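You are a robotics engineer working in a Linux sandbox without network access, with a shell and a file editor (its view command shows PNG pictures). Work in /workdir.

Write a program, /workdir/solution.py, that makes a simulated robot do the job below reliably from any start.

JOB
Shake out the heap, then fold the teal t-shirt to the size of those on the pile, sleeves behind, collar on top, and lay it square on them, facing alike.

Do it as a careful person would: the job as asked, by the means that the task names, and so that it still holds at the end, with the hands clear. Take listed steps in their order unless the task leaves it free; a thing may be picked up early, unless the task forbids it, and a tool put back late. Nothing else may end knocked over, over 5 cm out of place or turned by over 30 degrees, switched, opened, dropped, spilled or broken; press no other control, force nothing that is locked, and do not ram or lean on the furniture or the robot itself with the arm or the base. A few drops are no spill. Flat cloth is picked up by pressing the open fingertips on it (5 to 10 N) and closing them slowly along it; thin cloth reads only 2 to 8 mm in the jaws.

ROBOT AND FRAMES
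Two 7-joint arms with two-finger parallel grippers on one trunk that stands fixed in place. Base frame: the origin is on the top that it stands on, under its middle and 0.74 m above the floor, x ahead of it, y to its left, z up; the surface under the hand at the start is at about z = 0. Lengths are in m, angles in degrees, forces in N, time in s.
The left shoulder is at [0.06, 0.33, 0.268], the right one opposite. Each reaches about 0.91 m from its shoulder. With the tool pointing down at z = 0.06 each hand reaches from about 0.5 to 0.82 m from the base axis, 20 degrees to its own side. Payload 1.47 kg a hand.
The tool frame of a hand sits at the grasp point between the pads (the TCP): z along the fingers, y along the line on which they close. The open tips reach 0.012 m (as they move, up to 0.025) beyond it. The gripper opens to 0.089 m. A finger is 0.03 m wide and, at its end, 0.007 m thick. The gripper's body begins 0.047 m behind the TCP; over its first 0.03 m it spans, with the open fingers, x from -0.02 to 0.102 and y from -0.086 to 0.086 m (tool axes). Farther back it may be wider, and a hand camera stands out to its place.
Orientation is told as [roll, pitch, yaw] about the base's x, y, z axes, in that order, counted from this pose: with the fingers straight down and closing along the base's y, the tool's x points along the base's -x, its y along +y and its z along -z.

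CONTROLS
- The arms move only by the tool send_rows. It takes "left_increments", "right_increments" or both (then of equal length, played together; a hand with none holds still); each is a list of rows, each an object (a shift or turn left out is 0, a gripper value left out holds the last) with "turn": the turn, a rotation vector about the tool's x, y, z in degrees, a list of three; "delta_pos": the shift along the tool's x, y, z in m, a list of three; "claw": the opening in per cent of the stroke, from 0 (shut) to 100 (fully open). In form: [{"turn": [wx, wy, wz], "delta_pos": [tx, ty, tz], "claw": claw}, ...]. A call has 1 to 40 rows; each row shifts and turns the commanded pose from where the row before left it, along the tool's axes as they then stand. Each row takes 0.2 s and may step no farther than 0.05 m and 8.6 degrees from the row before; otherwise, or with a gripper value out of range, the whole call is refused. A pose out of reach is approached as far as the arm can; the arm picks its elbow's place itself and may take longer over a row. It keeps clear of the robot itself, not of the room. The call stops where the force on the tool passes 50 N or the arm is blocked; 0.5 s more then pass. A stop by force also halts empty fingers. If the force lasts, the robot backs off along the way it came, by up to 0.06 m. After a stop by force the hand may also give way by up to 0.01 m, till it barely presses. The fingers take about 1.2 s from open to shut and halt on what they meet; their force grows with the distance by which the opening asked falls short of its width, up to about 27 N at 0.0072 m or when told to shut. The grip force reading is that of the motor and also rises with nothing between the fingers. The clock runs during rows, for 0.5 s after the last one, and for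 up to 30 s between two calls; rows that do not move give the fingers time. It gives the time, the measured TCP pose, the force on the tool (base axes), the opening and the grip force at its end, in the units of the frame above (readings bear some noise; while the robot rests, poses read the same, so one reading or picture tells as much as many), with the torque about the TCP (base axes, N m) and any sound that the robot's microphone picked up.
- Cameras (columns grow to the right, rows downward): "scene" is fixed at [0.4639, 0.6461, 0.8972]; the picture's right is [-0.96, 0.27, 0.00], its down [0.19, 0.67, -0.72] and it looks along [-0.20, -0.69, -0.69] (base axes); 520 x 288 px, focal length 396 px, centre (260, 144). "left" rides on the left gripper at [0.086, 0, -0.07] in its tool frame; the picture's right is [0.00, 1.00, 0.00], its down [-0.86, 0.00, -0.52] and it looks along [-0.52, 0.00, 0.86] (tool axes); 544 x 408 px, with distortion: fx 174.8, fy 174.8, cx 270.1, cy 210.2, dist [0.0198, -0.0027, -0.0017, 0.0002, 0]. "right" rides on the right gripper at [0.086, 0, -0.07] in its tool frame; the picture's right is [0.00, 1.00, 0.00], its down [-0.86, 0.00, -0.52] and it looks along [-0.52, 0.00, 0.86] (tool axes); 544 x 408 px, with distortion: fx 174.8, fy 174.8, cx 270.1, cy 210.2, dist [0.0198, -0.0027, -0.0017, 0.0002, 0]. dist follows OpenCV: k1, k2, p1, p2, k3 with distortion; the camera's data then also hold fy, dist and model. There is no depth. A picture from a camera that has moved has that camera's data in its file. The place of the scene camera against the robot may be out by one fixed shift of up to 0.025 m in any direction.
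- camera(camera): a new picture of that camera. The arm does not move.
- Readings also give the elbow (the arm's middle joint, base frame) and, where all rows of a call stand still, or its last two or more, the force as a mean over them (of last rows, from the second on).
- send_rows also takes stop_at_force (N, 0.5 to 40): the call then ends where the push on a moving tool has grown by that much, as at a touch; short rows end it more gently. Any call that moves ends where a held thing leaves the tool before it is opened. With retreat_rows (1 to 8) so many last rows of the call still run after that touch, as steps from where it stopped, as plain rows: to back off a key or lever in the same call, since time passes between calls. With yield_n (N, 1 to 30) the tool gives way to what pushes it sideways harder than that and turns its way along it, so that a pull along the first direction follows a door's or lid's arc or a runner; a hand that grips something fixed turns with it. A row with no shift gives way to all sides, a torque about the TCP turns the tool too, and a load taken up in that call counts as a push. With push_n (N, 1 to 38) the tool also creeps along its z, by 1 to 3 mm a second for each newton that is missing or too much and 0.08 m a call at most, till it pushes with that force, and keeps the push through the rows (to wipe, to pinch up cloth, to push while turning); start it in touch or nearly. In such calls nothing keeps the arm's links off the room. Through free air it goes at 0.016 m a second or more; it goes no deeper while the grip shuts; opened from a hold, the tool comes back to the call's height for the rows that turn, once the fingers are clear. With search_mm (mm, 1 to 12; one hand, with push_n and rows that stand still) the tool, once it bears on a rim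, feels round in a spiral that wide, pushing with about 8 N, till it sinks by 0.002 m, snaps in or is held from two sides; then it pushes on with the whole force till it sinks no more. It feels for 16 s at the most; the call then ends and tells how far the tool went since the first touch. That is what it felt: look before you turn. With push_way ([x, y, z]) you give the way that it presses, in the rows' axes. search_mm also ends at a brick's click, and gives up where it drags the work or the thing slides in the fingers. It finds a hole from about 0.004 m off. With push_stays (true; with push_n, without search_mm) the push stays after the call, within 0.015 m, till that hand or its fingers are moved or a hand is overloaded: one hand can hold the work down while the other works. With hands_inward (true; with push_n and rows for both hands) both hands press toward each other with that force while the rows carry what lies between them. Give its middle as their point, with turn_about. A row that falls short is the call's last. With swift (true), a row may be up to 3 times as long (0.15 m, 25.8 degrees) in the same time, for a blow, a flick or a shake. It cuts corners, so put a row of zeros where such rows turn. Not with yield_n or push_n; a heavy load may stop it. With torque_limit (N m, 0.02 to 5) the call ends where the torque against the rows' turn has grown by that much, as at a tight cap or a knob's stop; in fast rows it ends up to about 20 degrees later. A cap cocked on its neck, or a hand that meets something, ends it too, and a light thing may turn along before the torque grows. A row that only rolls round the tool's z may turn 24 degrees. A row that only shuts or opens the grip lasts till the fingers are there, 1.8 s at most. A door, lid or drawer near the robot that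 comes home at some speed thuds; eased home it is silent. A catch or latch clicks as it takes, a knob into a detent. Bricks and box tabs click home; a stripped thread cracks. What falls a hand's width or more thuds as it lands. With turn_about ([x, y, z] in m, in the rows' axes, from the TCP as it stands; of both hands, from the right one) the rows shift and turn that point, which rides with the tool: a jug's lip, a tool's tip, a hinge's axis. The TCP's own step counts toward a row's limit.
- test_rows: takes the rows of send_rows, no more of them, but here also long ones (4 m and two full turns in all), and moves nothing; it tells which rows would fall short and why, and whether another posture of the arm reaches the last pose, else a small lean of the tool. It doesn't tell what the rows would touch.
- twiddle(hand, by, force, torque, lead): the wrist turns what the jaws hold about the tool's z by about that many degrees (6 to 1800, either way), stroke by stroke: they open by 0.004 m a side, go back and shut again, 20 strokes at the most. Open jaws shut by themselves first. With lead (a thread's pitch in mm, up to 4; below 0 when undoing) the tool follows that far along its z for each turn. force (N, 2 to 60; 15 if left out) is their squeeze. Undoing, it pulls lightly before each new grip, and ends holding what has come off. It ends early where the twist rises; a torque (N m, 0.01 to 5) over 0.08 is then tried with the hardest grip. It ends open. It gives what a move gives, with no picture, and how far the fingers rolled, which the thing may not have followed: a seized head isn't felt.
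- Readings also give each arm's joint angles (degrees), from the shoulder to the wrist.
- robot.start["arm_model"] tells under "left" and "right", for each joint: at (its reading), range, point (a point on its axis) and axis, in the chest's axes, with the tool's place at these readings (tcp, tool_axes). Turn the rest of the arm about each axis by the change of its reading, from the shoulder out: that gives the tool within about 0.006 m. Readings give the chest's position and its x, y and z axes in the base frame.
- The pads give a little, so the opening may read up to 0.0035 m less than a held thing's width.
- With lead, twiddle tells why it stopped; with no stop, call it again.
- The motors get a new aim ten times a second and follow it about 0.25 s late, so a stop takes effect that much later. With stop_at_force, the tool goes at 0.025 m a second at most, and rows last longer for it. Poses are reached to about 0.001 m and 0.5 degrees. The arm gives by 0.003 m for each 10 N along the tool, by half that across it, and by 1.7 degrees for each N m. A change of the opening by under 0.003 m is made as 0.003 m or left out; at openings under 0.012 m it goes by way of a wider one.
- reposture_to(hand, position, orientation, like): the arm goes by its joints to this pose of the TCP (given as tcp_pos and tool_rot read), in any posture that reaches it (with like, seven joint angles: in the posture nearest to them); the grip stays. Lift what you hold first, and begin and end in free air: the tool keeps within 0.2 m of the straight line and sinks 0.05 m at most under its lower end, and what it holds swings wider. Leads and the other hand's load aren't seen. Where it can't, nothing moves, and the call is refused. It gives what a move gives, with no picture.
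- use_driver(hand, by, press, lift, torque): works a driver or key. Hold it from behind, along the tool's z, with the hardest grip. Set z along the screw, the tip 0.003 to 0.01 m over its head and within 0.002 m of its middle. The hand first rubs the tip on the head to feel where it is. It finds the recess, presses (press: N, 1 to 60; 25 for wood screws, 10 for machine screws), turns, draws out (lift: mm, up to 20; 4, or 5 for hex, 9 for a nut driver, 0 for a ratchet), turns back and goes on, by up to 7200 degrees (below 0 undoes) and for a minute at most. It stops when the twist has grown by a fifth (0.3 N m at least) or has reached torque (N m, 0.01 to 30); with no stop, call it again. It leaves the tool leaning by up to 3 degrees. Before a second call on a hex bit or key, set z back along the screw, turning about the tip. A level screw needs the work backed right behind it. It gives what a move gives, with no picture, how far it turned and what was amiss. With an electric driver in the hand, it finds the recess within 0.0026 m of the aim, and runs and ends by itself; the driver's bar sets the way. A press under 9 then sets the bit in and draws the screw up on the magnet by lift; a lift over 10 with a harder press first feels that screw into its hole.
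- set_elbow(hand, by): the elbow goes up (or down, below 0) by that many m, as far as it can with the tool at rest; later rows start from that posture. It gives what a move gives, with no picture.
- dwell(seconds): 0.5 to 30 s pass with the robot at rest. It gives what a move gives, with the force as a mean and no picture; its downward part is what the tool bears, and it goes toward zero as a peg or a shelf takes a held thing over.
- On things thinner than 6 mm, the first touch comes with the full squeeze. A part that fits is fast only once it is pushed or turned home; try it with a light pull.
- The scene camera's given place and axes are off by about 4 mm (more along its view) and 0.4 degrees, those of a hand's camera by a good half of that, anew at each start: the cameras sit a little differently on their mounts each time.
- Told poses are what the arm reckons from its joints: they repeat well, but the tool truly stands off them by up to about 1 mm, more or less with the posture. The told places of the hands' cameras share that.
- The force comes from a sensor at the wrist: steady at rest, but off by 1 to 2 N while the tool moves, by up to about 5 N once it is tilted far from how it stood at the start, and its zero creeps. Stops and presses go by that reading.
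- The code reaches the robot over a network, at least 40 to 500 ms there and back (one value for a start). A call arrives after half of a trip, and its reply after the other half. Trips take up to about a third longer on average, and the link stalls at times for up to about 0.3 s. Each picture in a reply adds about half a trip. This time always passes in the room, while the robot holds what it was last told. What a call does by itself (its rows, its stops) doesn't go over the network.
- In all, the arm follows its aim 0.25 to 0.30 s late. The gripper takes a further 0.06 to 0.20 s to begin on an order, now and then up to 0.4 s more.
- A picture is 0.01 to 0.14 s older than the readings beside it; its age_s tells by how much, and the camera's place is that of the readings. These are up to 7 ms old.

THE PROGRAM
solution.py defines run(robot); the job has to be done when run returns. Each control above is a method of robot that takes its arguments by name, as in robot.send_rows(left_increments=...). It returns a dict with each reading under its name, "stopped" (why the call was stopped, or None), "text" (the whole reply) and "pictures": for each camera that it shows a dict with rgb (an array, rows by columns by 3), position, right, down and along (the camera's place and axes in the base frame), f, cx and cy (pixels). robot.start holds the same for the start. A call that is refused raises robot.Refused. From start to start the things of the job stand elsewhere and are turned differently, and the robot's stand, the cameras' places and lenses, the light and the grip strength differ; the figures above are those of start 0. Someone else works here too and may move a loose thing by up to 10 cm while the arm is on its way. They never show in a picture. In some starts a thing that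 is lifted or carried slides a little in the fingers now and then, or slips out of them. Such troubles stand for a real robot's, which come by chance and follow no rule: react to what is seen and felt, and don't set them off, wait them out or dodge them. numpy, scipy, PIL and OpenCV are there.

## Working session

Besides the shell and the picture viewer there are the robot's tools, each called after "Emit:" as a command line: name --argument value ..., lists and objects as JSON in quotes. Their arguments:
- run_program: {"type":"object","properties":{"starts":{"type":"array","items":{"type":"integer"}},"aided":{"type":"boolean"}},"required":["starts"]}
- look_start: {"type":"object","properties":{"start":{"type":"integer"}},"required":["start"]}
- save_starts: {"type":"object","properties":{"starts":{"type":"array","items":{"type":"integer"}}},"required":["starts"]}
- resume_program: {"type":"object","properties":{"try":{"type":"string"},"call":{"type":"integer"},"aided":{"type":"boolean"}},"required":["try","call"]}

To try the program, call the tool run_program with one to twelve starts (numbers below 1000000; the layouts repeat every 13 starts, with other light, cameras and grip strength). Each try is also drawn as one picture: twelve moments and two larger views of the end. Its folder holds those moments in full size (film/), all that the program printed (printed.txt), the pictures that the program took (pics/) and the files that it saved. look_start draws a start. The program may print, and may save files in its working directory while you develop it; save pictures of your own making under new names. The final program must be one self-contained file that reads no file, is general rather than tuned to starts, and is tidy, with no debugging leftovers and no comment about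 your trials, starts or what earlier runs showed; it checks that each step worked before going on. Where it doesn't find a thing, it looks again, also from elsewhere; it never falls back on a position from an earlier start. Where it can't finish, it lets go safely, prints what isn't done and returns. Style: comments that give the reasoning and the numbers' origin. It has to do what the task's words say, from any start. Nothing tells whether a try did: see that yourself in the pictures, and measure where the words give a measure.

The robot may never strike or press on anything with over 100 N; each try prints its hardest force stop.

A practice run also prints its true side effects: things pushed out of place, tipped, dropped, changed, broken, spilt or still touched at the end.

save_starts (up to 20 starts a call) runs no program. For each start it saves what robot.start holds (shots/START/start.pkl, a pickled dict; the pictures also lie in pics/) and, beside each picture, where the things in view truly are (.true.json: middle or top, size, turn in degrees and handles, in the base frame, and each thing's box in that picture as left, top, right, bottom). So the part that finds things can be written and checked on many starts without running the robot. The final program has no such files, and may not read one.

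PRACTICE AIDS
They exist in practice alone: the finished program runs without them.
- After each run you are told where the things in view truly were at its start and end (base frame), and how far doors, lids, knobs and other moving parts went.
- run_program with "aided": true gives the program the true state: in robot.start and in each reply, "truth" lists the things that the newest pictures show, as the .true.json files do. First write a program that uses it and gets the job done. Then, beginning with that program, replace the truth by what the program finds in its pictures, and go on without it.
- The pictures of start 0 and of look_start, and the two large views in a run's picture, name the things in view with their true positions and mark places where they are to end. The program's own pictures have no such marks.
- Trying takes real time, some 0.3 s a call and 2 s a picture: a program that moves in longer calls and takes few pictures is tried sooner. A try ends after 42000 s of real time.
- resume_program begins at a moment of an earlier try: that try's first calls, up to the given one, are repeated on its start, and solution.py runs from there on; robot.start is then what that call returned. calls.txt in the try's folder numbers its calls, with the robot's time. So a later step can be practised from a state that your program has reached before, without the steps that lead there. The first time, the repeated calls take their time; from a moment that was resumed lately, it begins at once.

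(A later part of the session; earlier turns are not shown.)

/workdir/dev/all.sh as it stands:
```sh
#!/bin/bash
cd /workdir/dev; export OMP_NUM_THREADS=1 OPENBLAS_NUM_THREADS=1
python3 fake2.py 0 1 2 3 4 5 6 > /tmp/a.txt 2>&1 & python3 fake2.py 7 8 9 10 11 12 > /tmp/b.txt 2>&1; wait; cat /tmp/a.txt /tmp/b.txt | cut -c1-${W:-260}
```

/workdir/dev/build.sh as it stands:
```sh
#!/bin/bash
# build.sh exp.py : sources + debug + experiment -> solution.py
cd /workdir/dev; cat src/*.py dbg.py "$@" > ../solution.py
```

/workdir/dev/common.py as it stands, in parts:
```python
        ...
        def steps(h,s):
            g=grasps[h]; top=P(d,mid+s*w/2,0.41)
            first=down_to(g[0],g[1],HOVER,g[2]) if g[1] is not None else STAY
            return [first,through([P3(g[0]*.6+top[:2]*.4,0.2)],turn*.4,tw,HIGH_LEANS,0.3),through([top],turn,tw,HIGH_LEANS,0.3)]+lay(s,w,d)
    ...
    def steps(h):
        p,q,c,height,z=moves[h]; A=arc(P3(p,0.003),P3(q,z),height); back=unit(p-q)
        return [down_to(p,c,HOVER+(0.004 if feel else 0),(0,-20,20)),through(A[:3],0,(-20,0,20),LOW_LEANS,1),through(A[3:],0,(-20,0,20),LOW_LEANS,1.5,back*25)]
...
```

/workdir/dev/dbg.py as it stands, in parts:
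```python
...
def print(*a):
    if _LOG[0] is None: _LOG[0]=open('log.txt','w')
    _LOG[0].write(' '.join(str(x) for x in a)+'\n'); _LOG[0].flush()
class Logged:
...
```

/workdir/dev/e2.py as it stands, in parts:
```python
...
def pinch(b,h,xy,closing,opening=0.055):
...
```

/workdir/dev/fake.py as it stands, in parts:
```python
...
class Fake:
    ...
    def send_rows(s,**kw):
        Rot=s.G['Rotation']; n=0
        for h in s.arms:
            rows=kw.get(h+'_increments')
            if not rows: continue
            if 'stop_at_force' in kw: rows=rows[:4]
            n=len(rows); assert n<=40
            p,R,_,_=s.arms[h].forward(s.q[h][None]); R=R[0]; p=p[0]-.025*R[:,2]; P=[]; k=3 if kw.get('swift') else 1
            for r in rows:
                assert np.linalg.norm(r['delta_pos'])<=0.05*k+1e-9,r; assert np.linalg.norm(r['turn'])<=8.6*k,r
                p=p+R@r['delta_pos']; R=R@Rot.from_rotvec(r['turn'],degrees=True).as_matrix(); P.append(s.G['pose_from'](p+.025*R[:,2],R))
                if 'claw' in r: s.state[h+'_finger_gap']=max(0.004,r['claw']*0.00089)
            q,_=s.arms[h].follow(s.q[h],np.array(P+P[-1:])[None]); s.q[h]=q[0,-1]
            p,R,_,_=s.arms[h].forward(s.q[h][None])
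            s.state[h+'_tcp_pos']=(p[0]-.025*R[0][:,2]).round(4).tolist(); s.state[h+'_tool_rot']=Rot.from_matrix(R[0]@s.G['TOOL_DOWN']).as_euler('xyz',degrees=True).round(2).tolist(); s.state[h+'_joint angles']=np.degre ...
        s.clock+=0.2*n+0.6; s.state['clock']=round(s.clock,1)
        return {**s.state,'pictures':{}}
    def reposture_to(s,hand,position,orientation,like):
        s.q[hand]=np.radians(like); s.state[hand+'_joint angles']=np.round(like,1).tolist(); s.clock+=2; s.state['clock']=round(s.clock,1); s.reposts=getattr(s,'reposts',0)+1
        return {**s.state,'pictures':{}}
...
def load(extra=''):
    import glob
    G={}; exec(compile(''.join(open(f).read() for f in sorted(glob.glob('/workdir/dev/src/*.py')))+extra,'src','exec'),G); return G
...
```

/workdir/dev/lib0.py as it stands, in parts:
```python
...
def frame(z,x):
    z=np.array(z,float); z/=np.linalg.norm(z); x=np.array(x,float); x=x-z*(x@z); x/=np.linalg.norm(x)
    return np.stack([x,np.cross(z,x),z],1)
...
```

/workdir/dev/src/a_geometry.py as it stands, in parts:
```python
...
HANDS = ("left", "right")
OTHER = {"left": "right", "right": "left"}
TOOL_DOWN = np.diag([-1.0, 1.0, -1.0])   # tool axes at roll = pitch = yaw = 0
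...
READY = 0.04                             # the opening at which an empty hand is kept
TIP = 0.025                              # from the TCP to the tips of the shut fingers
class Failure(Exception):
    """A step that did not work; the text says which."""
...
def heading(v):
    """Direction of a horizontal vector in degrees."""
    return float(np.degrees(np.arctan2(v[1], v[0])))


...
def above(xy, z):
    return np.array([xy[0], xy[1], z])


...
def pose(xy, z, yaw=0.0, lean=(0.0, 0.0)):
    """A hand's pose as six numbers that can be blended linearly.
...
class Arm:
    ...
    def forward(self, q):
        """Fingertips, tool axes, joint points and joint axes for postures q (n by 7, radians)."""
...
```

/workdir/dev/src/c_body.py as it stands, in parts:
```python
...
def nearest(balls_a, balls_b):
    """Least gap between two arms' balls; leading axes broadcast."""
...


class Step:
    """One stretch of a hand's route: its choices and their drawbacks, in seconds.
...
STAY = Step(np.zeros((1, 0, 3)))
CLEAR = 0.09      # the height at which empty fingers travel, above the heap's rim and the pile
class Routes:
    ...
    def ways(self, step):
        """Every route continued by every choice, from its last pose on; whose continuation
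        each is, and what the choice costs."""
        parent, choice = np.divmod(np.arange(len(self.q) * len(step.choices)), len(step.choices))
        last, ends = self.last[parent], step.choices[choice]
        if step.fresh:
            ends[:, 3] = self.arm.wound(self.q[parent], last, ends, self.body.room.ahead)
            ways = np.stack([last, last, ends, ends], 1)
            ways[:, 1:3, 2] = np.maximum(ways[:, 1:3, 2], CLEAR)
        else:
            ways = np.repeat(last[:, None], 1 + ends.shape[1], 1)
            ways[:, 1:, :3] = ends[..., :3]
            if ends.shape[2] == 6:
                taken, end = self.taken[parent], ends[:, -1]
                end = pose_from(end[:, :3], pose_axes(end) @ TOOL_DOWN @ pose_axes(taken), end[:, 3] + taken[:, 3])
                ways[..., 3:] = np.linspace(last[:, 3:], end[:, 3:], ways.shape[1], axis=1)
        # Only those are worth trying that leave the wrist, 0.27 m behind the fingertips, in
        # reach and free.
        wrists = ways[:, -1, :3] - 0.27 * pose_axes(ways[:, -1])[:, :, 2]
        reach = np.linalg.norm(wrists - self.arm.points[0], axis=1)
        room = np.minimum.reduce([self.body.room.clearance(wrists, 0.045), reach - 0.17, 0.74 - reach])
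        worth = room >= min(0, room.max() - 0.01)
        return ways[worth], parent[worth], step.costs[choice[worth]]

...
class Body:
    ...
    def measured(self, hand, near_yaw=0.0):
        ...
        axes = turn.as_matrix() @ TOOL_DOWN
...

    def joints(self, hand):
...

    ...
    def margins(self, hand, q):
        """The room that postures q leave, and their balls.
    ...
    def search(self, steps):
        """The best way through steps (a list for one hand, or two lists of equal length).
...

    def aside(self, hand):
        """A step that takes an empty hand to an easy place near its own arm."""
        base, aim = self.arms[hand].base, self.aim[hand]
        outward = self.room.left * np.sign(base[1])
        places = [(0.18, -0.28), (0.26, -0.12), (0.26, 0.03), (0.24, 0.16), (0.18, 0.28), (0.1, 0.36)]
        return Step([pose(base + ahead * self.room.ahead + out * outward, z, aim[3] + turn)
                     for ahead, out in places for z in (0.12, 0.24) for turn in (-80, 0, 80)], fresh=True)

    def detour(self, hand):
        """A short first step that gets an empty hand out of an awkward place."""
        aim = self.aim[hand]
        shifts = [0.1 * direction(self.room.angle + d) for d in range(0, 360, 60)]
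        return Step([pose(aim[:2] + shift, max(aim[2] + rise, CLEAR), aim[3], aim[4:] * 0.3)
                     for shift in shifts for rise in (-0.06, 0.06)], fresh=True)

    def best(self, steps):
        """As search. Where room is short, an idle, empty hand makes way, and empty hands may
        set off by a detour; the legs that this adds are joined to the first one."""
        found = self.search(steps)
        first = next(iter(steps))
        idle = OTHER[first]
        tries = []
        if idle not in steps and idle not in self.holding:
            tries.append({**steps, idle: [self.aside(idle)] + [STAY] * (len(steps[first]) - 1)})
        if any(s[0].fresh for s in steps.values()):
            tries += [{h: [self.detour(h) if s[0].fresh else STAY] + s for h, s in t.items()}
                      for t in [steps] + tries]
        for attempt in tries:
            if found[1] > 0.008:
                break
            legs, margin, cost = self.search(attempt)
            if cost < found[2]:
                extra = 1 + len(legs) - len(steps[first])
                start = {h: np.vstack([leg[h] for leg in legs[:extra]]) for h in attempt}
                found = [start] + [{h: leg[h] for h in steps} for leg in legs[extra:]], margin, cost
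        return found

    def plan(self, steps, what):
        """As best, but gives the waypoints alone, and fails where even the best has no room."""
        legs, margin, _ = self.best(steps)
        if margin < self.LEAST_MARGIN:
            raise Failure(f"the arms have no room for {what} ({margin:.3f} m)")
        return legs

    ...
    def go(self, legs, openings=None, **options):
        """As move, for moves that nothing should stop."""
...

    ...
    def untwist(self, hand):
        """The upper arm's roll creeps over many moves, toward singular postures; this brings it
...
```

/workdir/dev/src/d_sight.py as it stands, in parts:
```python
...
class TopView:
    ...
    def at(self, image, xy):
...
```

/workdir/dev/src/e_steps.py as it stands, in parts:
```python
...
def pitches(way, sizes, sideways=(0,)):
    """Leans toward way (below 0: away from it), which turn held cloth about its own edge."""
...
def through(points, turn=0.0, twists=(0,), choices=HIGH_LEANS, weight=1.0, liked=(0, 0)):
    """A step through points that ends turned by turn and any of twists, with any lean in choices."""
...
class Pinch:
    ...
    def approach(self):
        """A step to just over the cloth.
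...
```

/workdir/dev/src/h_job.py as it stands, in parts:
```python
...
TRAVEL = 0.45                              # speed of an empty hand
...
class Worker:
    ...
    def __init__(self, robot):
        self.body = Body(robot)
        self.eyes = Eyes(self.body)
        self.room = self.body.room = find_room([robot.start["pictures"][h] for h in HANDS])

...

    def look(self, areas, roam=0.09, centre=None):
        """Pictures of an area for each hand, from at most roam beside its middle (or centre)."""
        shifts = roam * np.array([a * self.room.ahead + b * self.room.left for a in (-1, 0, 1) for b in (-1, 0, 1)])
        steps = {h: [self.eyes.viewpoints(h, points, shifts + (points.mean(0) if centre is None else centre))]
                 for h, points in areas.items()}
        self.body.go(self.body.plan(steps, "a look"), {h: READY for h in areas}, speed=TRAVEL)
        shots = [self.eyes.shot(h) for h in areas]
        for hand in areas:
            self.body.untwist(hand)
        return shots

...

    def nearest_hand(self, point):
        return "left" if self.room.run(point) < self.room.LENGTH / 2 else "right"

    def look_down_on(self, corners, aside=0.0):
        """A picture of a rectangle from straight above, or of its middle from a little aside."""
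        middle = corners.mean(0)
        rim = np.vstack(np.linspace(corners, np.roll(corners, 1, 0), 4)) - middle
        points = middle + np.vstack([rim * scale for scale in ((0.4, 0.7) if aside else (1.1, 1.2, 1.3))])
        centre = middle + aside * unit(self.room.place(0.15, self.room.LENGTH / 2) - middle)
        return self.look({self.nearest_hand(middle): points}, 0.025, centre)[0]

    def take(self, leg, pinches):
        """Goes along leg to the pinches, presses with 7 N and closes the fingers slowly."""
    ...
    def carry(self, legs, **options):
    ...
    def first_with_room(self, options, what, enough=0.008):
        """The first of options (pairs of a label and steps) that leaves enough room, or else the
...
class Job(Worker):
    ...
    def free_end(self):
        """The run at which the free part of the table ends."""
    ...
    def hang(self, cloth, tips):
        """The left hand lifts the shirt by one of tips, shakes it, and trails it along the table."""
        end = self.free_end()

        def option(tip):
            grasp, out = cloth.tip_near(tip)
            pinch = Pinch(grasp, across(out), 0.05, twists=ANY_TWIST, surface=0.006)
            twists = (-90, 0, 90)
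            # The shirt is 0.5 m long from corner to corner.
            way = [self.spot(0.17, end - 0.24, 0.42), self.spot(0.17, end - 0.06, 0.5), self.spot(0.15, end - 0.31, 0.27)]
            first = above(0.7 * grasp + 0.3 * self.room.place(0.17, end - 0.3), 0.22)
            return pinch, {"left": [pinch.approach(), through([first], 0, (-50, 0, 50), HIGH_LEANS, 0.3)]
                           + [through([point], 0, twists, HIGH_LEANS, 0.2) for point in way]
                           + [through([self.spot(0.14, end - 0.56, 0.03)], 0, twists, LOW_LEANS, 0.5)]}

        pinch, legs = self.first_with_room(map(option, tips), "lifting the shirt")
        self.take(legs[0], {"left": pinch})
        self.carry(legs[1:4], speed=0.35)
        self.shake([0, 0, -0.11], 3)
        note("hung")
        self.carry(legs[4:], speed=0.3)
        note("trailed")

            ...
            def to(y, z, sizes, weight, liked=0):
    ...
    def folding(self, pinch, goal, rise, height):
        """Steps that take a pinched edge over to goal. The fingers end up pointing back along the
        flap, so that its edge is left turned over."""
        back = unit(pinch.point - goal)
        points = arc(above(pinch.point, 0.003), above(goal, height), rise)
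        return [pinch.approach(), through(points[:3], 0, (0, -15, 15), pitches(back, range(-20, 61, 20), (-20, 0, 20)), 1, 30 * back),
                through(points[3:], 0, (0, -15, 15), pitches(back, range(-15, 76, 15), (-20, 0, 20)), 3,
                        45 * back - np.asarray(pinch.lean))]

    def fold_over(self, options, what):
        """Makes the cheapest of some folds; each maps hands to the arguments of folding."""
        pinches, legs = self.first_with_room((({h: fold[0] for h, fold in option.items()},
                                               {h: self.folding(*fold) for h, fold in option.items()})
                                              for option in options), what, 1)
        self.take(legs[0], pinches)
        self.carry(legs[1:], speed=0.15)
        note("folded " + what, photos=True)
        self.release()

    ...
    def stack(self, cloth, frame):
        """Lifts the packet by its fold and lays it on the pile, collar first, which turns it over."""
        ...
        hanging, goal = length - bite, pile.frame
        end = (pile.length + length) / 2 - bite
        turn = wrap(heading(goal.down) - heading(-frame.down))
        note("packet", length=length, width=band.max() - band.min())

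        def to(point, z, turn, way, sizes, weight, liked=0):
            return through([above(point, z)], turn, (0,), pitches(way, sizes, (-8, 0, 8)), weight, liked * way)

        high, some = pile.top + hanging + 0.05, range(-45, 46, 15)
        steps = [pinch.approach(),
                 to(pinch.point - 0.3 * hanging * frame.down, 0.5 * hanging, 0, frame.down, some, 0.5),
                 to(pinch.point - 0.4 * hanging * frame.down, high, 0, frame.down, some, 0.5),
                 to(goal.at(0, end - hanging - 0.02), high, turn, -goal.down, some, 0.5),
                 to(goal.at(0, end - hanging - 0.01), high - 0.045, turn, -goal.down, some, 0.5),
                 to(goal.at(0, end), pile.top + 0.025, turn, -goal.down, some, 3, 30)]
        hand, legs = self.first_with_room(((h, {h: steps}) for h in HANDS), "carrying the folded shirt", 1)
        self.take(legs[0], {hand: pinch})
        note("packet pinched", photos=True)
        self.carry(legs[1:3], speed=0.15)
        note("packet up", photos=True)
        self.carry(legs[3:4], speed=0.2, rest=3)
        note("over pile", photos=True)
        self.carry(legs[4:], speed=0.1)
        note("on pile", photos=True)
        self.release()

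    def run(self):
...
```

```bash
cd /workdir/dev; python3 - <<'E'
s=open('src/c_body.py').read()
a=s.index('    def aside('); b=s.index('    def detour(')
s=s[:a]+'''    def aside(self, hand):
        """A step that takes an empty hand out of the other's way, to an easy place by its own arm."""
        base = self.arms[hand].base
        outward = self.room.left * np.sign(base[1])
        goals, costs = [], []
        for ahead, out in [(0.2, -0.24), (0.26, -0.12), (0.27, 0.03), (0.25, 0.16), (0.19, 0.27), (0.1, 0.33)]:
            reach = ahead * self.room.ahead + out * outward
            for z in (0.13, 0.2):
                for turn in (-90, 0, 90):
                    goals.append(pose(base + reach, z, heading(-reach) + turn))
                    costs.append(8 * (0.33 - out) + abs(turn) / 200)
        return Step(goals, costs, fresh=True)

'''+s[b:]
a=s.index('    def best('); b=s.index('    def plan(')
s=s[:a]+'''    def best(self, steps):
        """As search. Where room is short, empty hands may set off by a detour, which is then
        joined to the first leg."""
        found = self.search(steps)
        if found[1] < 0.008 and any(s[0].fresh for s in steps.values()):
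            legs, margin, cost = self.search({h: [self.detour(h) if s[0].fresh else STAY] + s for h, s in steps.items()})
            if cost < found[2]:
                return [{h: np.vstack([legs[0][h], legs[1][h]]) for h in steps}] + legs[2:], margin, cost
        return found

'''+s[b:]
open('src/c_body.py','w').write(s)
s=open('src/h_job.py').read()
s=s.replace('''    def look(self, areas''','''    def park(self, hands=HANDS):
        body = self.body
        hands = [h for h in hands if h not in body.holding and not np.allclose(body.aim[h], self.parked[h], atol=0.01)]
        if not hands:
            return
        legs, margin, _ = body.best({h: [body.aside(h)] for h in hands})
        if margin < body.LEAST_MARGIN:
            raise Failure("the arms have no room to step aside")
        body.go(legs, {h: READY for h in hands}, speed=TRAVEL)
        for hand in hands:
            body.untwist(hand)
            self.parked[hand] = body.aim[hand]

    def look(self, areas''',1)
s=s.replace('''        self.room = self.body.room = find_room''','''        self.parked = {h: np.zeros(6) for h in HANDS}
        self.room = self.body.room = find_room''')
s=s.replace('''        shifts = roam *''','''        self.park(set(HANDS) - set(areas))
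        shifts = roam *''')
s=s.replace('''        end = self.free_end()

''','''        end = self.free_end()
        self.park(["right"])

''')
s=s.replace('''        pinches, legs = self.first_with_room((({h: fold''','''        self.park()
        pinches, legs = self.first_with_room((({h: fold''')
s=s.replace('''        hand, legs = self.first_with_room(((h, {h: steps}) for h in HANDS), "carrying the folded shirt", 1)
''','''        self.park()
        hand, legs = self.first_with_room(((h, {h: steps}) for h in HANDS), "carrying the folded shirt", 1)
''')
s=s.replace("pitches(back, range(-15, 76, 15), (-20, 0, 20)), 3,","pitches(back, range(-60, 76, 15), (-40, -20, 0, 20, 40)), 3,")
open('src/h_job.py','w').write(s)
E
time V="hem_hands=1" ./all.sh
```

```text
0 ok t 198.8 rep 5 cpu 11 lift:23/5 lift:23/4 spre:22/14 layi:22/24 side:22/6 side:19/10 side:19/4 side:24/8 side:26/6 side:4/13 side:19/7 side:9/10 hem:8/11 hem:3/10 carr:-950/2992 carr:5/13
1 FAIL the arms have no room to step aside t 9.2 rep 0 cpu 1 
  WHY -0.002 right side[4] -0.001 at 13/15 d0.30 r0.83 z0.13 yaw-218 lean[0. 0.] q[37, -27, 15, 154, 9, 52, 83]
2 FAIL the arms have no room for carrying the folded shirt t 181.0 rep 9 cpu 9 lift:30/7 lift:23/6 spre:22/10 layi:17/22 side:5/13 side:6/9 side:17/9 side:20/12 side:29/7 side:29/14 side:26/3 side:20/6 hem:15/13 hem:4/14 carr:-827/2985 carr:-50/176
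  WHY -0.05 right table[6] -0.018 at 49/50 d0.42 r0.92 z0.08 yaw273 lean[-45. -10.] q[61, -137, -75, 146, -41, 182, -11]
      right lim[1] -0.050 at 49/50 d0.42 r0.92 z0.08 yaw273 lean[-45. -10.] q[61, -137, -75, 146, -41, 182, -11]
      right nimble[0] 0.001 at 8/50 d0.28 r0.71 z0.14 yaw194 lean[0. 0.] q[65, -99, -42, 169, -43, 107, 44]
  WHY -0.055 right wall[12] 0.004 at 45/53 d0.22 r0.91 z0.25 yaw273 lean[-30.   6.] q[111, -111, -33, 102, -39, 168, -15]
      right table[6] -0.024 at 52/53 d0.42 r0.92 z0.08 yaw273 lean[-45. -10.] q[62, -139, -76, 144, -32, 183, 1]
      right lim[1] -0.053 at 52/53 d0.42 r0.92 z0.08 yaw273 lean[-45. -10.] q[62, -139, -76, 144, -32, 183, 1]
      right 
3 ok t 197.4 rep 5 cpu 10 lift:26/14 lift:11/6 spre:10/15 layi:14/40 side:11/14 side:20/10 side:4/11 side:20/5 side:18/8 side:20/7 side:19/11 side:25/6 hem:11/19 hem:12/11 carr:-738/2673 carr:12/10
4 ok t 209.6 rep 9 cpu 9 lift:25/5 lift:26/5 spre:15/14 layi:23/27 side:20/10 side:14/9 side:17/9 side:14/8 side:20/10 side:16/13 side:10/10 side:12/11 hem:13/15 hem:14/13 carr:-476/1433 carr:3/13
5 FAIL the pile was not found t 13.6 rep 1 cpu 1 
  WHY -0.003 right side[4] -0.002 at 30/32 d0.29 r0.77 z0.19 yaw-282 lean[ -3. -14.] q[46, -12, 17, 130, -1, 75, 164]
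  WHY -0.002 right side[4] -0.001 at 27/29 d0.29 r0.77 z0.19 yaw-282 lean[ -3. -14.] q[40, -12, 22, 130, 1, 75, 163]
6 ok t 193.0 rep 5 cpu 9 lift:18/8 lift:30/7 spre:20/11 layi:9/25 side:13/17 side:20/9 side:15/10 side:30/7 side:23/10 side:20/7 side:18/8 side:11/12 hem:2/114 hem:17/15 carr:-1953/6314 carr:16/10
7 FAIL the arms have no room to step aside t 109.6 rep 2 cpu 6 lift:27/12 lift:20/6 spre:26/7 layi:16/12 side:19/3 side:-839/2020 side:2/12 side:-724/1705
  WHY -0.022 left lim[1] -0.026 at 7/13 d0.20 r0.53 z0.16 yaw26 lean[11. 20.] q[168, -125, -38, 139, -83, 171, -43]
      left nimble[0] -0.001 at 6/13 d0.17 r0.50 z0.15 yaw23 lean[14. 25.] q[159, -124, -45, 143, -95, 171, -60]
  WHY -0.003 left lim[1] -0.006 at 6/15 d0.13 r0.30 z0.11 yaw15 lean[ 7. 13.] q[93, -115, -62, 146, -99, 132, -120]
8 ok t 194.4 rep 8 cpu 8 lift:23/7 lift:25/4 spre:23/8 layi:23/22 side:20/11 side:20/7 side:24/5 side:24/6 side:30/6 side:20/7 side:24/5 side:25/7 hem:12/10 hem:12/10 carr:8/23 carr:25/11
9 ok t 200.6 rep 7 cpu 14 lift:23/10 lift:18/8 spre:7/15 spre:7/15 spre:7/15 layi:24/26 side:10/13 side:20/10 side:10/12 side:9/10 side:7/10 side:14/10 side:12/7 side:27/14 hem:10/15 hem:10/21 carr:-292/1062 carr:10/11
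10 ok t 192.0 rep 5 cpu 13 lift:12/15 lift:23/4 spre:7/11 spre:2/11 spre:12/11 layi:12/20 side:8/17 side:20/9 side:19/8 side:24/4 side:19/9 side:19/5 side:12/8 side:24/3 hem:10/11 hem:12/9 carr:4/21 carr:16/9
11 ok t 206.4 rep 9 cpu 9 lift:22/8 lift:24/7 spre:18/15 layi:14/22 side:19/6 side:16/7 side:26/4 side:9/12 side:26/5 side:30/10 side:26/4 side:17/17 hem:18/11 hem:12/13 carr:-1245/3998 carr:8/11
12 FAIL the arms have no room to step aside t 105.6 rep 3 cpu 6 lift:13/16 lift:9/6 spre:8/13 layi:17/22 side:29/9 side:-28/259
  WHY -0.032 right lim[0] -0.032 at 14/28 d0.31 r0.21 z0.09 yaw-192 lean[-35.   7.] q[187, -105, -75, 101, -71, 89, 121]
  WHY -0.028 right lim[0] -0.028 at 17/32 d0.31 r0.21 z0.09 yaw-192 lean[-35.   7.] q[185, -95, -83, 102, -62, 81, 118]
      right nimble[0] 0.006 at 25/32 d0.32 r0.35 z0.08 yaw-192 lean[-24.  54.] q[118, -108, -116, 157, -99, 41, 101]
real	0m57.776s
user	1m44.060s
sys	0m3.592s
```

```bash
cd /workdir/dev; python3 - <<'E'
s=open('src/c_body.py').read()
s=s.replace('''            ways = np.stack([last, last, ends, ends], 1)
            ways[:, 1:3, 2] = np.maximum(ways[:, 1:3, 2], CLEAR)
''','''            shares = np.array([0, 0, 1 / 3, 2 / 3, 1, 1])[:, None]
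            ways = last[:, None] + shares * (ends - last)[:, None]
            ways[:, 1:-1, 2] = np.maximum(ways[:, 1:-1, 2], CLEAR)
            # Within 0.26 m of its base the arm has to lean far back, so the way bends round it.
            out = ways[..., :2] - self.arm.base
            radius = np.linalg.norm(out, axis=2, keepdims=True)
            least = np.minimum(0.26, radius[:, :1] + shares * (radius[:, -1:] - radius[:, :1]))
            ways[..., :2] += out * np.maximum(0, least / radius - 1)
''')
s=s.replace("[(0.2, -0.24), (0.26, -0.12), (0.27, 0.03), (0.25, 0.16), (0.19, 0.27), (0.1, 0.33)]","[(0.18, -0.3), (0.28, -0.16), (0.3, 0), (0.25, 0.16), (0.19, 0.27), (0.1, 0.33)]")
open('src/c_body.py','w').write(s)
s=open('src/h_job.py').read()
s=s.replace('''        if margin < body.LEAST_MARGIN:
            raise Failure("the arms have no room to step aside")
        body.go(legs, {h: READY''','''        if margin < body.LEAST_MARGIN:
            return      # the other hand then has to find its way around
        body.go(legs, {h: READY''')
s=s.replace('''    def nearest_hand(self, point):
        return "left" if self.room.run(point) < self.room.LENGTH / 2 else "right"

''','''    def handiest(self, point):
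        """The hand that has point nearest to the middle of its reach."""
        return min(HANDS, key=lambda h: abs(np.linalg.norm(point - self.body.arms[h].base) - 0.4))

''').replace("self.nearest_hand(","self.handiest(")
a=s.index('        high, some = '); b=s.index('        self.take(legs[0], {hand: pinch})')
s=s[:a]+'''        def steps(hand):
            high, some = pile.top + hanging + 0.05, range(-45, 46, 15)
            start, over = pinch.point - 0.4 * hanging * frame.down, goal.at(0, end - hanging - 0.02)
            # The way to the pile leads round the arm's own base.
            out = np.linspace(start, over, 5)[1:-1] - self.body.arms[hand].base
            via = self.body.arms[hand].base + out * np.maximum(1, 0.25 / np.linalg.norm(out, axis=1))[:, None]
            return [pinch.approach(),
                    to([pinch.point - 0.3 * hanging * frame.down], 0.5 * hanging, 0, frame.down, some, 0.5),
                    to([start], high, 0, frame.down, some, 0.5),
                    to(via[:2], high, turn / 2, frame.down, some, 0.5),
                    to([via[2], over], high, turn, -goal.down, some, 0.5),
                    to([goal.at(0, end - hanging - 0.01)], high - 0.045, turn, -goal.down, some, 0.5),
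                    to([goal.at(0, end)], pile.top + 0.025, turn, -goal.down, some, 3, 30)]

        self.park()
        hand, legs = self.first_with_room(((h, {h: steps(h)}) for h in HANDS), "carrying the folded shirt", 1)
'''+s[b:]
s=s.replace('''        def to(point, z, turn, way, sizes, weight, liked=0):
            return through([above(point, z)], turn''','''        def to(points, z, turn, way, sizes, weight, liked=0):
            return through([above(p, z) for p in points], turn''')
s=s.replace("self.carry(legs[3:4], speed=0.2, rest=3)","self.carry(legs[3:5], speed=0.2, rest=3)").replace("self.carry(legs[4:], speed=0.1)","self.carry(legs[5:], speed=0.1)")
open('src/h_job.py','w').write(s)
E
time V="hem_hands=1" ./all.sh
```

```text
0 ok t 198.4 rep 3 cpu 10 lift:23/5 lift:30/5 spre:19/13 layi:23/27 side:20/8 side:19/8 side:21/8 side:9/9 side:26/6 side:5/13 side:20/9 side:14/9 hem:8/12 hem:8/10 carr:-1956/5366 carr:8/8
1 FAIL the arms have no room for a side t 105.4 rep 1 cpu 8 lift:30/7 lift:30/8 spre:23/6 layi:4/17 layi:4/17 layi:4/17 layi:4/18 side:19/4 side:-1093/2122 side:-3/119 side:-875/2129
  WHY -1.906 right wall[22] -0.111 at 22/38 d0.06 r0.25 z0.09 yaw-159 lean[32. 13.] q[58, 56, -10, 46, -27, 48, 76]
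      right post[7] -0.020 at 37/38 d0.05 r0.31 z0.02 yaw-196 lean[62. 53.] q[85, 116, -106, 42, 28, 4, 147]
      right table[21] -0.210 at 21/38 d0.07 r0.29 z0.09 yaw-160 lean[31. 12.] q[79, 113, 10, 2, -29, 91, 39]
      right lim[1] -0.003 at 37/38 d0.05 r0.31 z0.02 yaw-196 lean[62. 53.] q[85, 116, -106, 42, 28, 4, 147]
      right elbow[0] -0.063 at 21/38 d0.07 r0.29 z0.09 yaw-160 lean[31. 12.] q[79, 113, 10, 2, -29, 91, 39]
      right nimble[0] -0.014 at 27/38 d0.05 r0.24 z0.02 yaw-168 lean[28. 22.] q[82, 56, -18, 51, -4, 11, 63]
      right short[0] -4.778 at 21/38 d0.0
2 FAIL the arms have no room for carrying the folded shirt t 192.0 rep 11 cpu 9 lift:30/7 lift:23/5 spre:23/10 layi:24/22 side:20/13 side:24/8 side:10/10 side:28/7 side:12/9 side:20/8 side:12/9 side:19/4 hem:8/12 hem:11/16 carr:-649/2371 carr:-29/149
  WHY -0.031 right table[6] 0.005 at 53/54 d0.42 r0.92 z0.07 yaw273 lean[-45. -10.] q[-124, 130, 105, 151, -60, 175, -37]
      right lim[1] -0.032 at 53/54 d0.42 r0.92 z0.07 yaw273 lean[-45. -10.] q[-124, 130, 105, 151, -60, 175, -37]
      right nimble[0] -0.003 at 53/54 d0.42 r0.92 z0.07 yaw273 lean[-45. -10.] q[-124, 130, 105, 151, -60, 175, -37]
  WHY -0.029 right lim[1] -0.029 at 56/57 d0.42 r0.92 z0.07 yaw273 lean[-45. -10.] q[-124, 129, 105, 151, -62, 175, -39]
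      right nimble[0] -0.003 at 56/57 d0.42 r0.92 z0.07 yaw273 lean[-45. -10.] q[-124, 129, 105, 151, -62, 175, -39]
3 ok t 202.0 rep 5 cpu 9 lift:23/13 lift:12/6 spre:10/15 layi:23/25 side:16/13 side:24/8 side:6/9 side:21/7 side:25/8 side:26/4 side:15/11 side:23/2 hem:12/16 hem:12/10 carr:-960/3364 carr:21/10
4 FAIL the arms have no room for carrying the folded shirt t 176.8 rep 4 cpu 9 lift:21/6 lift:27/5 spre:20/17 layi:20/29 side:20/9 side:26/8 side:18/10 side:24/7 side:8/11 side:17/10 side:9/10 side:15/9 hem:9/18 hem:3/19 carr:-1260/2229 carr:-55/177
  WHY -0.055 right table[6] -0.025 at 54/55 d0.47 r0.98 z0.08 yaw285 lean[-46.  -4.] q[-152, 138, 102, 148, -17, 197, -21]
      right lim[1] -0.049 at 54/55 d0.47 r0.98 z0.08 yaw285 lean[-46.  -4.] q[-152, 138, 102, 148, -17, 197, -21]
      right nimble[0] 0.005 at 53/55 d0.44 r0.97 z0.10 yaw285 lean[-43.  -6.] q[-142, 136, 110, 149, -15, 191, -20]
  WHY -0.055 right table[6] -0.028 at 56/57 d0.47 r0.98 z0.08 yaw285 lean[-46.  -4.] q[-152, 140, 105, 149, -25, 198, -30]
      right lim[1] -0.052 at 56/57 d0.47 r0.98 z0.08 yaw285 lean[-46.  -4.] q[-152, 140, 105, 149, -25, 198, -30]
      right nimble[0] 0.003 at 56/57 d0.47 r0.98 z0.08 yaw285 lean[-46.  -4.] q[-152, 140, 105, 149, -25, 198,
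5 FAIL the arms have no room for lifting the shirt t 19.6 rep 2 cpu 13 lift:-35/291 lift:-36/287 lift:-34/286 lift:-37/293 lift:-35/290 lift:-35/290
  WHY -0.035 arms -0.030 at 38/54
  WHY -0.035 arms -0.034 at 42/67
6 ok t 201.4 rep 6 cpu 11 lift:19/9 lift:22/7 spre:12/18 layi:15/23 side:9/14 side:27/8 side:5/10 side:10/10 side:11/9 side:20/7 side:13/10 side:11/11 hem:17/11 hem:11/17 carr:-1672/4940 carr:20/9
7 FAIL the arms have no room for laying the shirt flat t 76.2 rep 2 cpu 8 lift:27/12 lift:20/6 spre:25/8 layi:-11/129 layi:-11/129 layi:-11/129 layi:-11/130
  WHY -0.011 arms -0.011 at 10/42
  WHY -0.011 arms -0.011 at 13/45
8 ok t 206.0 rep 10 cpu 8 lift:26/6 lift:25/4 spre:23/8 layi:23/22 side:20/7 side:20/9 side:25/6 side:19/8 side:25/5 side:20/9 side:20/7 side:13/9 hem:12/10 hem:12/13 carr:-548/2005 carr:13/12
9 ok t 198.8 rep 3 cpu 14 lift:25/11 lift:19/6 spre:7/14 spre:7/14 spre:7/14 layi:23/26 side:19/12 side:26/8 side:17/10 side:13/11 side:-1/113 side:19/13 side:-6/222 side:17/10 hem:5/21 hem:19/15 carr:-269/1193 carr:13/11
10 ok t 212.6 rep 10 cpu 10 lift:23/7 lift:20/7 spre:3/13 spre:10/13 layi:20/26 side:14/13 side:14/8 side:8/11 side:14/9 side:19/9 side:19/5 side:14/9 side:24/2 hem:8/12 hem:12/10 carr:-633/1537 carr:24/8
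11 FAIL the arms have no room for carrying the folded shirt t 182.4 rep 5 cpu 12 lift:28/9 lift:25/5 spre:2/20 spre:12/19 layi:6/27 side:20/7 side:18/8 side:11/11 side:10/10 side:1/122 side:6/23 side:23/9 side:17/11 hem:11/17 hem:10/16 carr:-975/3068 carr:-55/
  WHY -0.055 right table[6] -0.023 at 56/57 d0.41 r0.90 z0.08 yaw-96 lean[-44.  13.] q[36, -139, -74, 140, -27, 185, -13]
      right lim[1] -0.054 at 56/57 d0.41 r0.90 z0.08 yaw-96 lean[-44.  13.] q[36, -139, -74, 140, -27, 185, -13]
      right nimble[0] 0.006 at 56/57 d0.41 r0.90 z0.08 yaw-96 lean[-44.  13.] q[36, -139, -74, 140, -27, 185, -13]
  WHY -0.055 right table[6] -0.020 at 57/58 d0.41 r0.90 z0.08 yaw-96 lean[-44.  13.] q[35, -138, -73, 142, -34, 184, -23]
      right lim[1] -0.052 at 57/58 d0.41 r0.90 z0.08 yaw-96 lean[-44.  13.] q[35, -138, -73, 142, -34, 184, -23]
      right nimble[0] 0.004 at 57/58 d0.41 r0.90 z0.08 yaw-96 lean[-44.  13.] q[35, -138, -73, 142, -34, 184, -23]
12 ok t 202.8 rep 4 cpu 12 lift:23/10 lift:23/6 spre:3/12 spre:6/12 spre:14/12 layi:13/23 side:23/12 side:28/8 side:17/10 side:10/11 side:24/6 side:20/9 side:10/9 side:15/11 hem:15/16 hem:9/17 carr:-363/1076 carr:17/10
real	1m10.754s
user	2m10.864s
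sys	0m4.240s
```

```bash
cd /workdir/dev; export OMP_NUM_THREADS=1 OPENBLAS_NUM_THREADS=1; (V="hem_hands=1" VERB=1 python3 fake2.py 5 > /tmp/a.txt 2>&1 & V="hem_hands=1" VERB=1 python3 fake2.py 1 > /tmp/b.txt 2>&1; wait); cut -c1-200 /tmp/a.txt | head -32; grep -v "right" /tmp/b.txt | tail -22 | cut -c1-200
```

```text
5 FAIL the arms have no room for lifting the shirt t 19.6 rep 2 cpu 14 lift:-35/291 lift:-36/287 lift:-34/286 lift:-37/293 lift:-35/290 lift:-35/290
[1] t=2.4 real=1 | L (0.259 0.325 0.281) F[0.0, 0.0, 0.0] g40.0 | R (0.278 0.713 0.281) F[0.0, 0.0, 0.0] g40.0
  WHY -0.013 right side[4] -0.013 at 18/25 d0.22 r0.78 z0.16 yaw-170 lean[-2. -2.] q[29, -17, 20, 141, 8, 58, 34]
  WHY -0.012 right side[4] -0.012 at 26/28 d0.20 r0.80 z0.13 yaw-223 lean[0. 0.] q[23, -19, 23, 147, 10, 51, 82]
  WHY -0.021 arms -0.020 at 13/19
  WHY -0.001 left post[10] 0.004 at 21/22 d0.40 r0.86 z0.19 yaw-192 lean[14. -3.] q[9, -43, 71, 131, 32, 62, 51]
      arms -0.002 at 12/22
    no pile why=the arms have no room for a look (-0.001 m)
[4] t=4.2 real=1 | L (0.189 0.325 0.300) F[0.0, 0.0, 0.0] g40.0 | R (0.228 0.713 0.281) F[0.0, 0.0, 0.0] g40.0
  WHY -0.014 right side[4] -0.013 at 22/25 d0.21 r0.80 z0.14 yaw-212 lean[-0. -0.] q[26, -18, 21, 146, 8, 52, 73]
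  WHY -0.016 right side[4] -0.016 at 26/28 d0.20 r0.80 z0.13 yaw-223 lean[0. 0.] q[28, -18, 18, 148, 7, 50, 84]
      right shelf[7] 0.007 at 2/28 d0.13 r0.72 z0.20 yaw33 lean[-4. -2.] q[42, 2, 2, 115, 1, 67, -169]
      right lim[6] 0.004 at 2/28 d0.13 r0.72 z0.20 yaw33 lean[-4. -2.] q[42, 2, 2, 115, 1, 67, -169]
[7] t=8.4 real=2 | L (0.403 0.857 0.281) F[0.0, 0.0, 0.0] g40.0
[9] t=10.4 real=2 repost | L (0.403 0.857 0.281) F[0.0, 0.0, 0.0] g40.0
  WHY -0.014 right side[4] -0.013 at 22/25 d0.21 r0.80 z0.14 yaw-212 lean[-0. -0.] q[26, -18, 21, 146, 8, 52, 73]
  WHY -0.016 right side[4] -0.016 at 26/28 d0.20 r0.80 z0.13 yaw-223 lean[0. 0.] q[28, -18, 18, 148, 7, 50, 84]
      right shelf[7] 0.007 at 2/28 d0.13 r0.72 z0.20 yaw33 lean[-4. -2.] q[42, 2, 2, 115, 1, 67, -169]
      right lim[6] 0.004 at 2/28 d0.13 r0.72 z0.20 yaw33 lean[-4. -2.] q[42, 2, 2, 115, 1, 67, -169]
[10] t=12.2 real=2 | L (0.334 0.840 0.230) F[0.0, 0.0, 0.0] g40.0
    pile pile=mid [ 0.182 -0.109] w0.192 l0.227 top0.047 yaw-101.1
  WHY -0.004 right shelf[8] 0.003 at 8/31 d0.21 r0.65 z0.26 yaw-62 lean[-8. -5.] q[50, 9, 5, 95, 3, 85, -64]
      arms -0.004 at 15/31
[12] t=17.6 real=2 | L (0.235 0.291 0.300) F[0.0, 0.0, 0.0] g40.0 | R (0.145 0.509 0.300) F[0.0, 0.0, 0.0] g40.0
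[15] t=19.6 real=2 repost | L (0.235 0.291 0.300) F[0.0, 0.0, 0.0] g40.0
    view cloth=A0.024 print0 seen=1.000
    match cloth=A0.024 print0 frame=(0.392 0.353 0.000) 47.6 meets=coll 0.72 0.83 shou 0.37 0.00 slee 0.00 0.00 side 0.00 0.00 hem 0.00 0.00
  WHY -0.045 right side[4] -0.046 at 21/22 d0.20 r0.80 z0.13 yaw-43 lean[0. 0.] q[76, -20, -28, 147, -12, 51, -80]
  WHY -0.049 right side[4] -0.049 at 18/19 d0.20 r0.80 z0.13 yaw-133 lean[0. 0.] q[80, -21, -33, 147, -14, 51, 11]
  WHY -0.035 arms -0.035 at 38/73
  WHY -0.037 left shelf[14] -0.031 at 44/77 d0.17 r0.48 z0.45 yaw-299 lean[ 10. -49.] q[59, -56, -43, 124, 6, 72, -98]
      arms -0.037 at 47/77
[49] t=89.6 real=7 | L (0.338 0.224 0.066) F[0.0, 0.0, 0.0] g30.0 | R (0.337 0.473 0.071) F[0.0, 0.0, 0.0] g30.0
[50] t=92.0 real=7 | L (0.235 0.291 0.300) F[0.0, 0.0, 0.0] g40.0 | R (0.145 0.572 0.281) F[0.0, 0.0, 0.0] g40.0
    view cloth=A0.140 print0 seen=1.000
    match cloth=A0.140 print0 frame=(0.412 0.360 0.000) -0.0 meets=coll 0.93 0.96 shou 0.99 0.99 slee 0.94 0.94 side 0.97 0.95 hem 0.95 0.96
[53] t=94.4 real=7 | L (0.372 0.082 0.225) F[0.0, 0.0, 0.0] g40.0 | R (0.195 1.072 0.155) F[0.0, 0.0, 0.0] g40.0
    plan what=a side margin=0.019 cost=4.719 cpu 8
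      arms -0.027 at 27/37
      arms -0.033 at 25/40
    plan what=a side margin=-1.093 cost=2122.560 cpu 8
[54] t=96.8 real=8 | L (0.291 0.126 0.043) F[0.0, 0.0, 0.0] g40.0
[55] t=98.8 real=8 | L (0.291 0.146 0.043) F[0.0, 0.0, 0.0] g4.0
[56] t=102.4 real=8 | L (0.291 0.401 0.036) F[0.0, 0.0, 0.0] g4.0
    folded a side 
[57] t=103.4 real=8 | L (0.278 0.421 0.056) F[0.0, 0.0, 0.0] g30.0
[58] t=105.4 real=8 | L (0.172 0.412 0.225) F[0.0, 0.0, 0.0] g40.0
  WHY -0.026 left wall[22] -0.026 at 7/19 d0.06 r0.22 z0.09 yaw202 lean[11.  4.] q[80, -118, -66, 135, -106, 118, 43]
      left lim[1] -0.024 at 9/19 d0.06 r0.22 z0.02 yaw202 lean[11.  4.] q[72, -124, -79, 137, -117, 112, 39]
  WHY -0.003 left lim[1] -0.002 at 13/32 d0.08 r0.33 z0.09 yaw84 lean[20.  8.] q[74, -113, -74, 155, -107, 108, -57]
    plan what=a side margin=-0.003 cost=119.072 cpu 8
      arms -0.070 at 23/38
      arms -0.060 at 19/35
    plan what=a side margin=-0.875 cost=2129.182 cpu 8
```

```bash
cd /workdir/dev; cat > e6.py <<'E'

def run(robot):
    L=Logged(robot); J=L.job=Job(L); b=J.body
    def jump(h,q):
        q=np.radians(q); arm=b.arms[h]; q0=b.joints(h); t0=L.clock
        m,balls=b.margins(h,np.linspace(q0,q,20)); m=min(m.min(),nearest(balls,b.balls(OTHER[h])).min())
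        if m<0.005: print('skip',m); return
        tip,tool,_,_=arm.forward(q[None]); tool=tool[0]
        try:
            r=L.reposture_to(hand=h,position=(tip[0]-TIP*tool[:,2]).tolist(),orientation=Rotation.from_matrix(tool@TOOL_DOWN).as_euler('xyz',degrees=True).tolist(),like=np.degrees(q).tolist())
        except robot.Refused as e:
            print('refused',e,np.degrees(q-q0).round()); return
        b.reading.update(r); b.aim[h]=b.measured(h)
        print('dt %.2f'%(L.clock-t0),'travel',np.degrees(q-q0).round(),'err',np.degrees(b.joints(h)-q).round(1),'pos',((b.aim[h][:3]-tip[0])*1000).round(1),'m %.3f'%m)
        if L.n<2: print(r['text'])
    print(np.degrees(b.arms['left'].limits).round()); print(np.degrees(b.joints('left')),np.degrees(b.joints('right')))
    q=np.degrees(b.joints('left'))
    a=q[0]+q[2]
    for g in ([a,0,0,120,0,60,q[6]],[a,0,0,120,0,60,0],[a-50,0,50,120,0,60,0],[a,-10,0,130,0,40,0],[a-60,-10,0,135,0,35,0],[a-120,0,0,120,0,60,0],[a-120,0,0,120,0,60,160],[a-120,0,0,120,0,60,-160],[a-120,30,0,70,0,80,0],[a-120,-20,0,140,0,20,0],[a,-20,0,140,0,20,0],[a+50,-20,0,140,0,20,0],[a+45,-20,0,140,0,20,0]):
        jump('left',g)
E
./build.sh e6.py; python3 - <<'E'
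import fake,os,numpy as np
os.chdir('/tmp/fk')
G=fake.load(open('/workdir/dev/dbg.py').read()+open('/workdir/dev/e6.py').read().replace("if L.n<2: print(r['text'])","")); G['print']=print
G['run'](fake.Fake(8,G))
E
```

```text
[[-175.  175.]
 [-116.  118.]
 [-175.  175.]
 [  -3.  181.]
 [-175.  175.]
 [ -95.  178.]
 [-175.  175.]]
[  35.5   -7.5    5.6  115.8    0.8   71.7 -139.2] [-68.6 -20.9  40.5 130.7  14.6  66.1 144.1]
[1] t=2 real=0 repost | L (0.148 0.400 0.285) F[0.0, 0.0, 0.0] g88.7
dt 2.00 travel [  6.   7.  -6.   4.  -1. -12.   0.] err [0. 0. 0. 0. 0. 0. 0.] pos [-20.   14.6  74.7] m 0.036
[2] t=4 real=0 repost | L (0.148 0.400 0.285) F[0.0, 0.0, 0.0] g88.7
dt 2.00 travel [  0.   0.   0.   0.   0.   0. 139.] err [0. 0. 0. 0. 0. 0. 0.] pos [-20.1  14.6  74.7] m 0.037
[3] t=6 real=0 repost | L (0.148 0.400 0.285) F[0.0, 0.0, 0.0] g88.7
dt 2.00 travel [-50.   0.  50.   0.   0.   0.   0.] err [-0.  0.  0.  0.  0.  0.  0.] pos [-20.1  14.6  74.8] m 0.037
[4] t=8 real=0 repost | L (0.148 0.400 0.285) F[0.0, 0.0, 0.0] g88.7
dt 2.00 travel [ 50. -10. -50.  10.   0. -20.   0.] err [0. 0. 0. 0. 0. 0. 0.] pos [-47.8  38.7  27.7] m 0.036
skip -0.07472308513242631
skip -0.08474551712029907
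skip -0.06619045168869062
skip -0.05319413462661858
skip -0.14967222321858722
skip -0.07464175464421213
[5] t=10 real=0 repost | L (0.148 0.400 0.285) F[0.0, 0.0, 0.0] g88.7
dt 2.00 travel [  0. -10.   0.  10.   0. -20.   0.] err [0. 0. 0. 0. 0. 0. 0.] pos [-60.4  49.8 -38. ] m 0.040
[6] t=12 real=0 repost | L (0.148 0.400 0.285) F[0.0, 0.0, 0.0] g88.7
dt 2.00 travel [50.  0.  0.  0.  0.  0.  0.] err [0. 0. 0. 0. 0. 0. 0.] pos [339.4 227.  -38. ] m 0.017
[7] t=14 real=0 repost | L (0.148 0.400 0.285) F[0.0, 0.0, 0.0] g88.7
dt 2.00 travel [-5.  0.  0.  0.  0.  0.  0.] err [0. 0. 0. 0. 0. 0. 0.] pos [294.2 225.9 -38. ] m 0.017
```

```bash
cd /workdir/dev; mkdir -p old/c4; cp src/*.py old/c4/; python3 - <<'E'
s=open('fake.py').read()
s=s.replace('''s.q[h]=q[0,-1]
            p,R,_,_=s.arms[h].forward(s.q[h][None])
            s.state[h+'_tcp_pos']''','''s.q[h]=q[0,-1]; s.read(h)
        s.clock+=0.2*n+0.6; s.state['clock']=round(s.clock,1)
        return {**s.state,'pictures':{}}
    def read(s,h):
            p,R,_,_=s.arms[h].forward(s.q[h][None])
            s.state[h+'_tcp_pos']''')
s=s.replace('''.round(1).tolist()
        s.clock+=0.2*n+0.6; s.state['clock']=round(s.clock,1)
        return {**s.state,'pictures':{}}
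    def repost''','''.round(1).tolist()
    def repost''')
s=s.replace("s.state[hand+'_joint angles']=np.round(like,1).tolist();","s.read(hand);")
open('fake.py','w').write(s)
s=open('e6.py').read()
a=s.index('    for g in (['); 
s=s[:a]+'''    for g in ([a,0,0,120,0,60,q[6]],[a,0,0,120,0,60,0],[a-50,0,50,120,0,60,0],[a,-10,0,130,0,60,0],[a-40,-20,0,145,0,55,0],[a-120,-20,0,145,0,55,0],[a-120,0,0,120,0,60,160],[a-120,0,0,120,0,60,-160],[a-120,30,0,70,0,80,0],[a-120,-20,0,145,0,55,0],[a,-20,0,145,0,55,0],[a+30,-20,0,145,0,55,0],[a+25,-20,0,145,0,55,0],[a-125,-20,0,145,0,55,0]):
        jump('left',g)
'''
open('e6.py','w').write(s)
E
./build.sh e6.py; python3 - <<'E'
import fake,os,numpy as np
os.chdir('/tmp/fk')
G=fake.load(open('/workdir/dev/dbg.py').read()+open('/workdir/dev/e6.py').read().replace("if L.n<2: print(r['text'])","")); G['print']=print
G['run'](fake.Fake(8,G))
E
```

```text
[[-175.  175.]
 [-116.  118.]
 [-175.  175.]
 [  -3.  181.]
 [-175.  175.]
 [ -95.  178.]
 [-175.  175.]]
[  35.5   -7.5    5.6  115.8    0.8   71.7 -139.2] [-68.6 -20.9  40.5 130.7  14.6  66.1 144.1]Traceback (most recent call last):
  File "<stdin>", line 4, in <module>
  File "src", line 1585, in run
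  File "src", line 1575, in jump
  File "src", line 1520, in call
  File "/workdir/dev/fake.py", line 29, in reposture_to
    s.q[hand]=np.radians(like); s.read(hand); s.clock+=2; s.state['clock']=round(s.clock,1); s.reposts=getattr(s,'reposts',0)+1
                                ~~~~~~^^^^^^
  File "/workdir/dev/fake.py", line 27, in read
    s.state[h+'_tcp_pos']=(p[0]-.025*R[0][:,2]).round(4).tolist(); s.state[h+'_tool_rot']=Rot.from_matrix(R[0]@s.G['TOOL_DOWN']).as_euler('xyz',degrees=True).round(2).tolist(); s.state[h+'_joint angles']=np.degrees(s.q[h]).round(1).tolist()
                                                                                          ^^^
NameError: name 'Rot' is not defined
```

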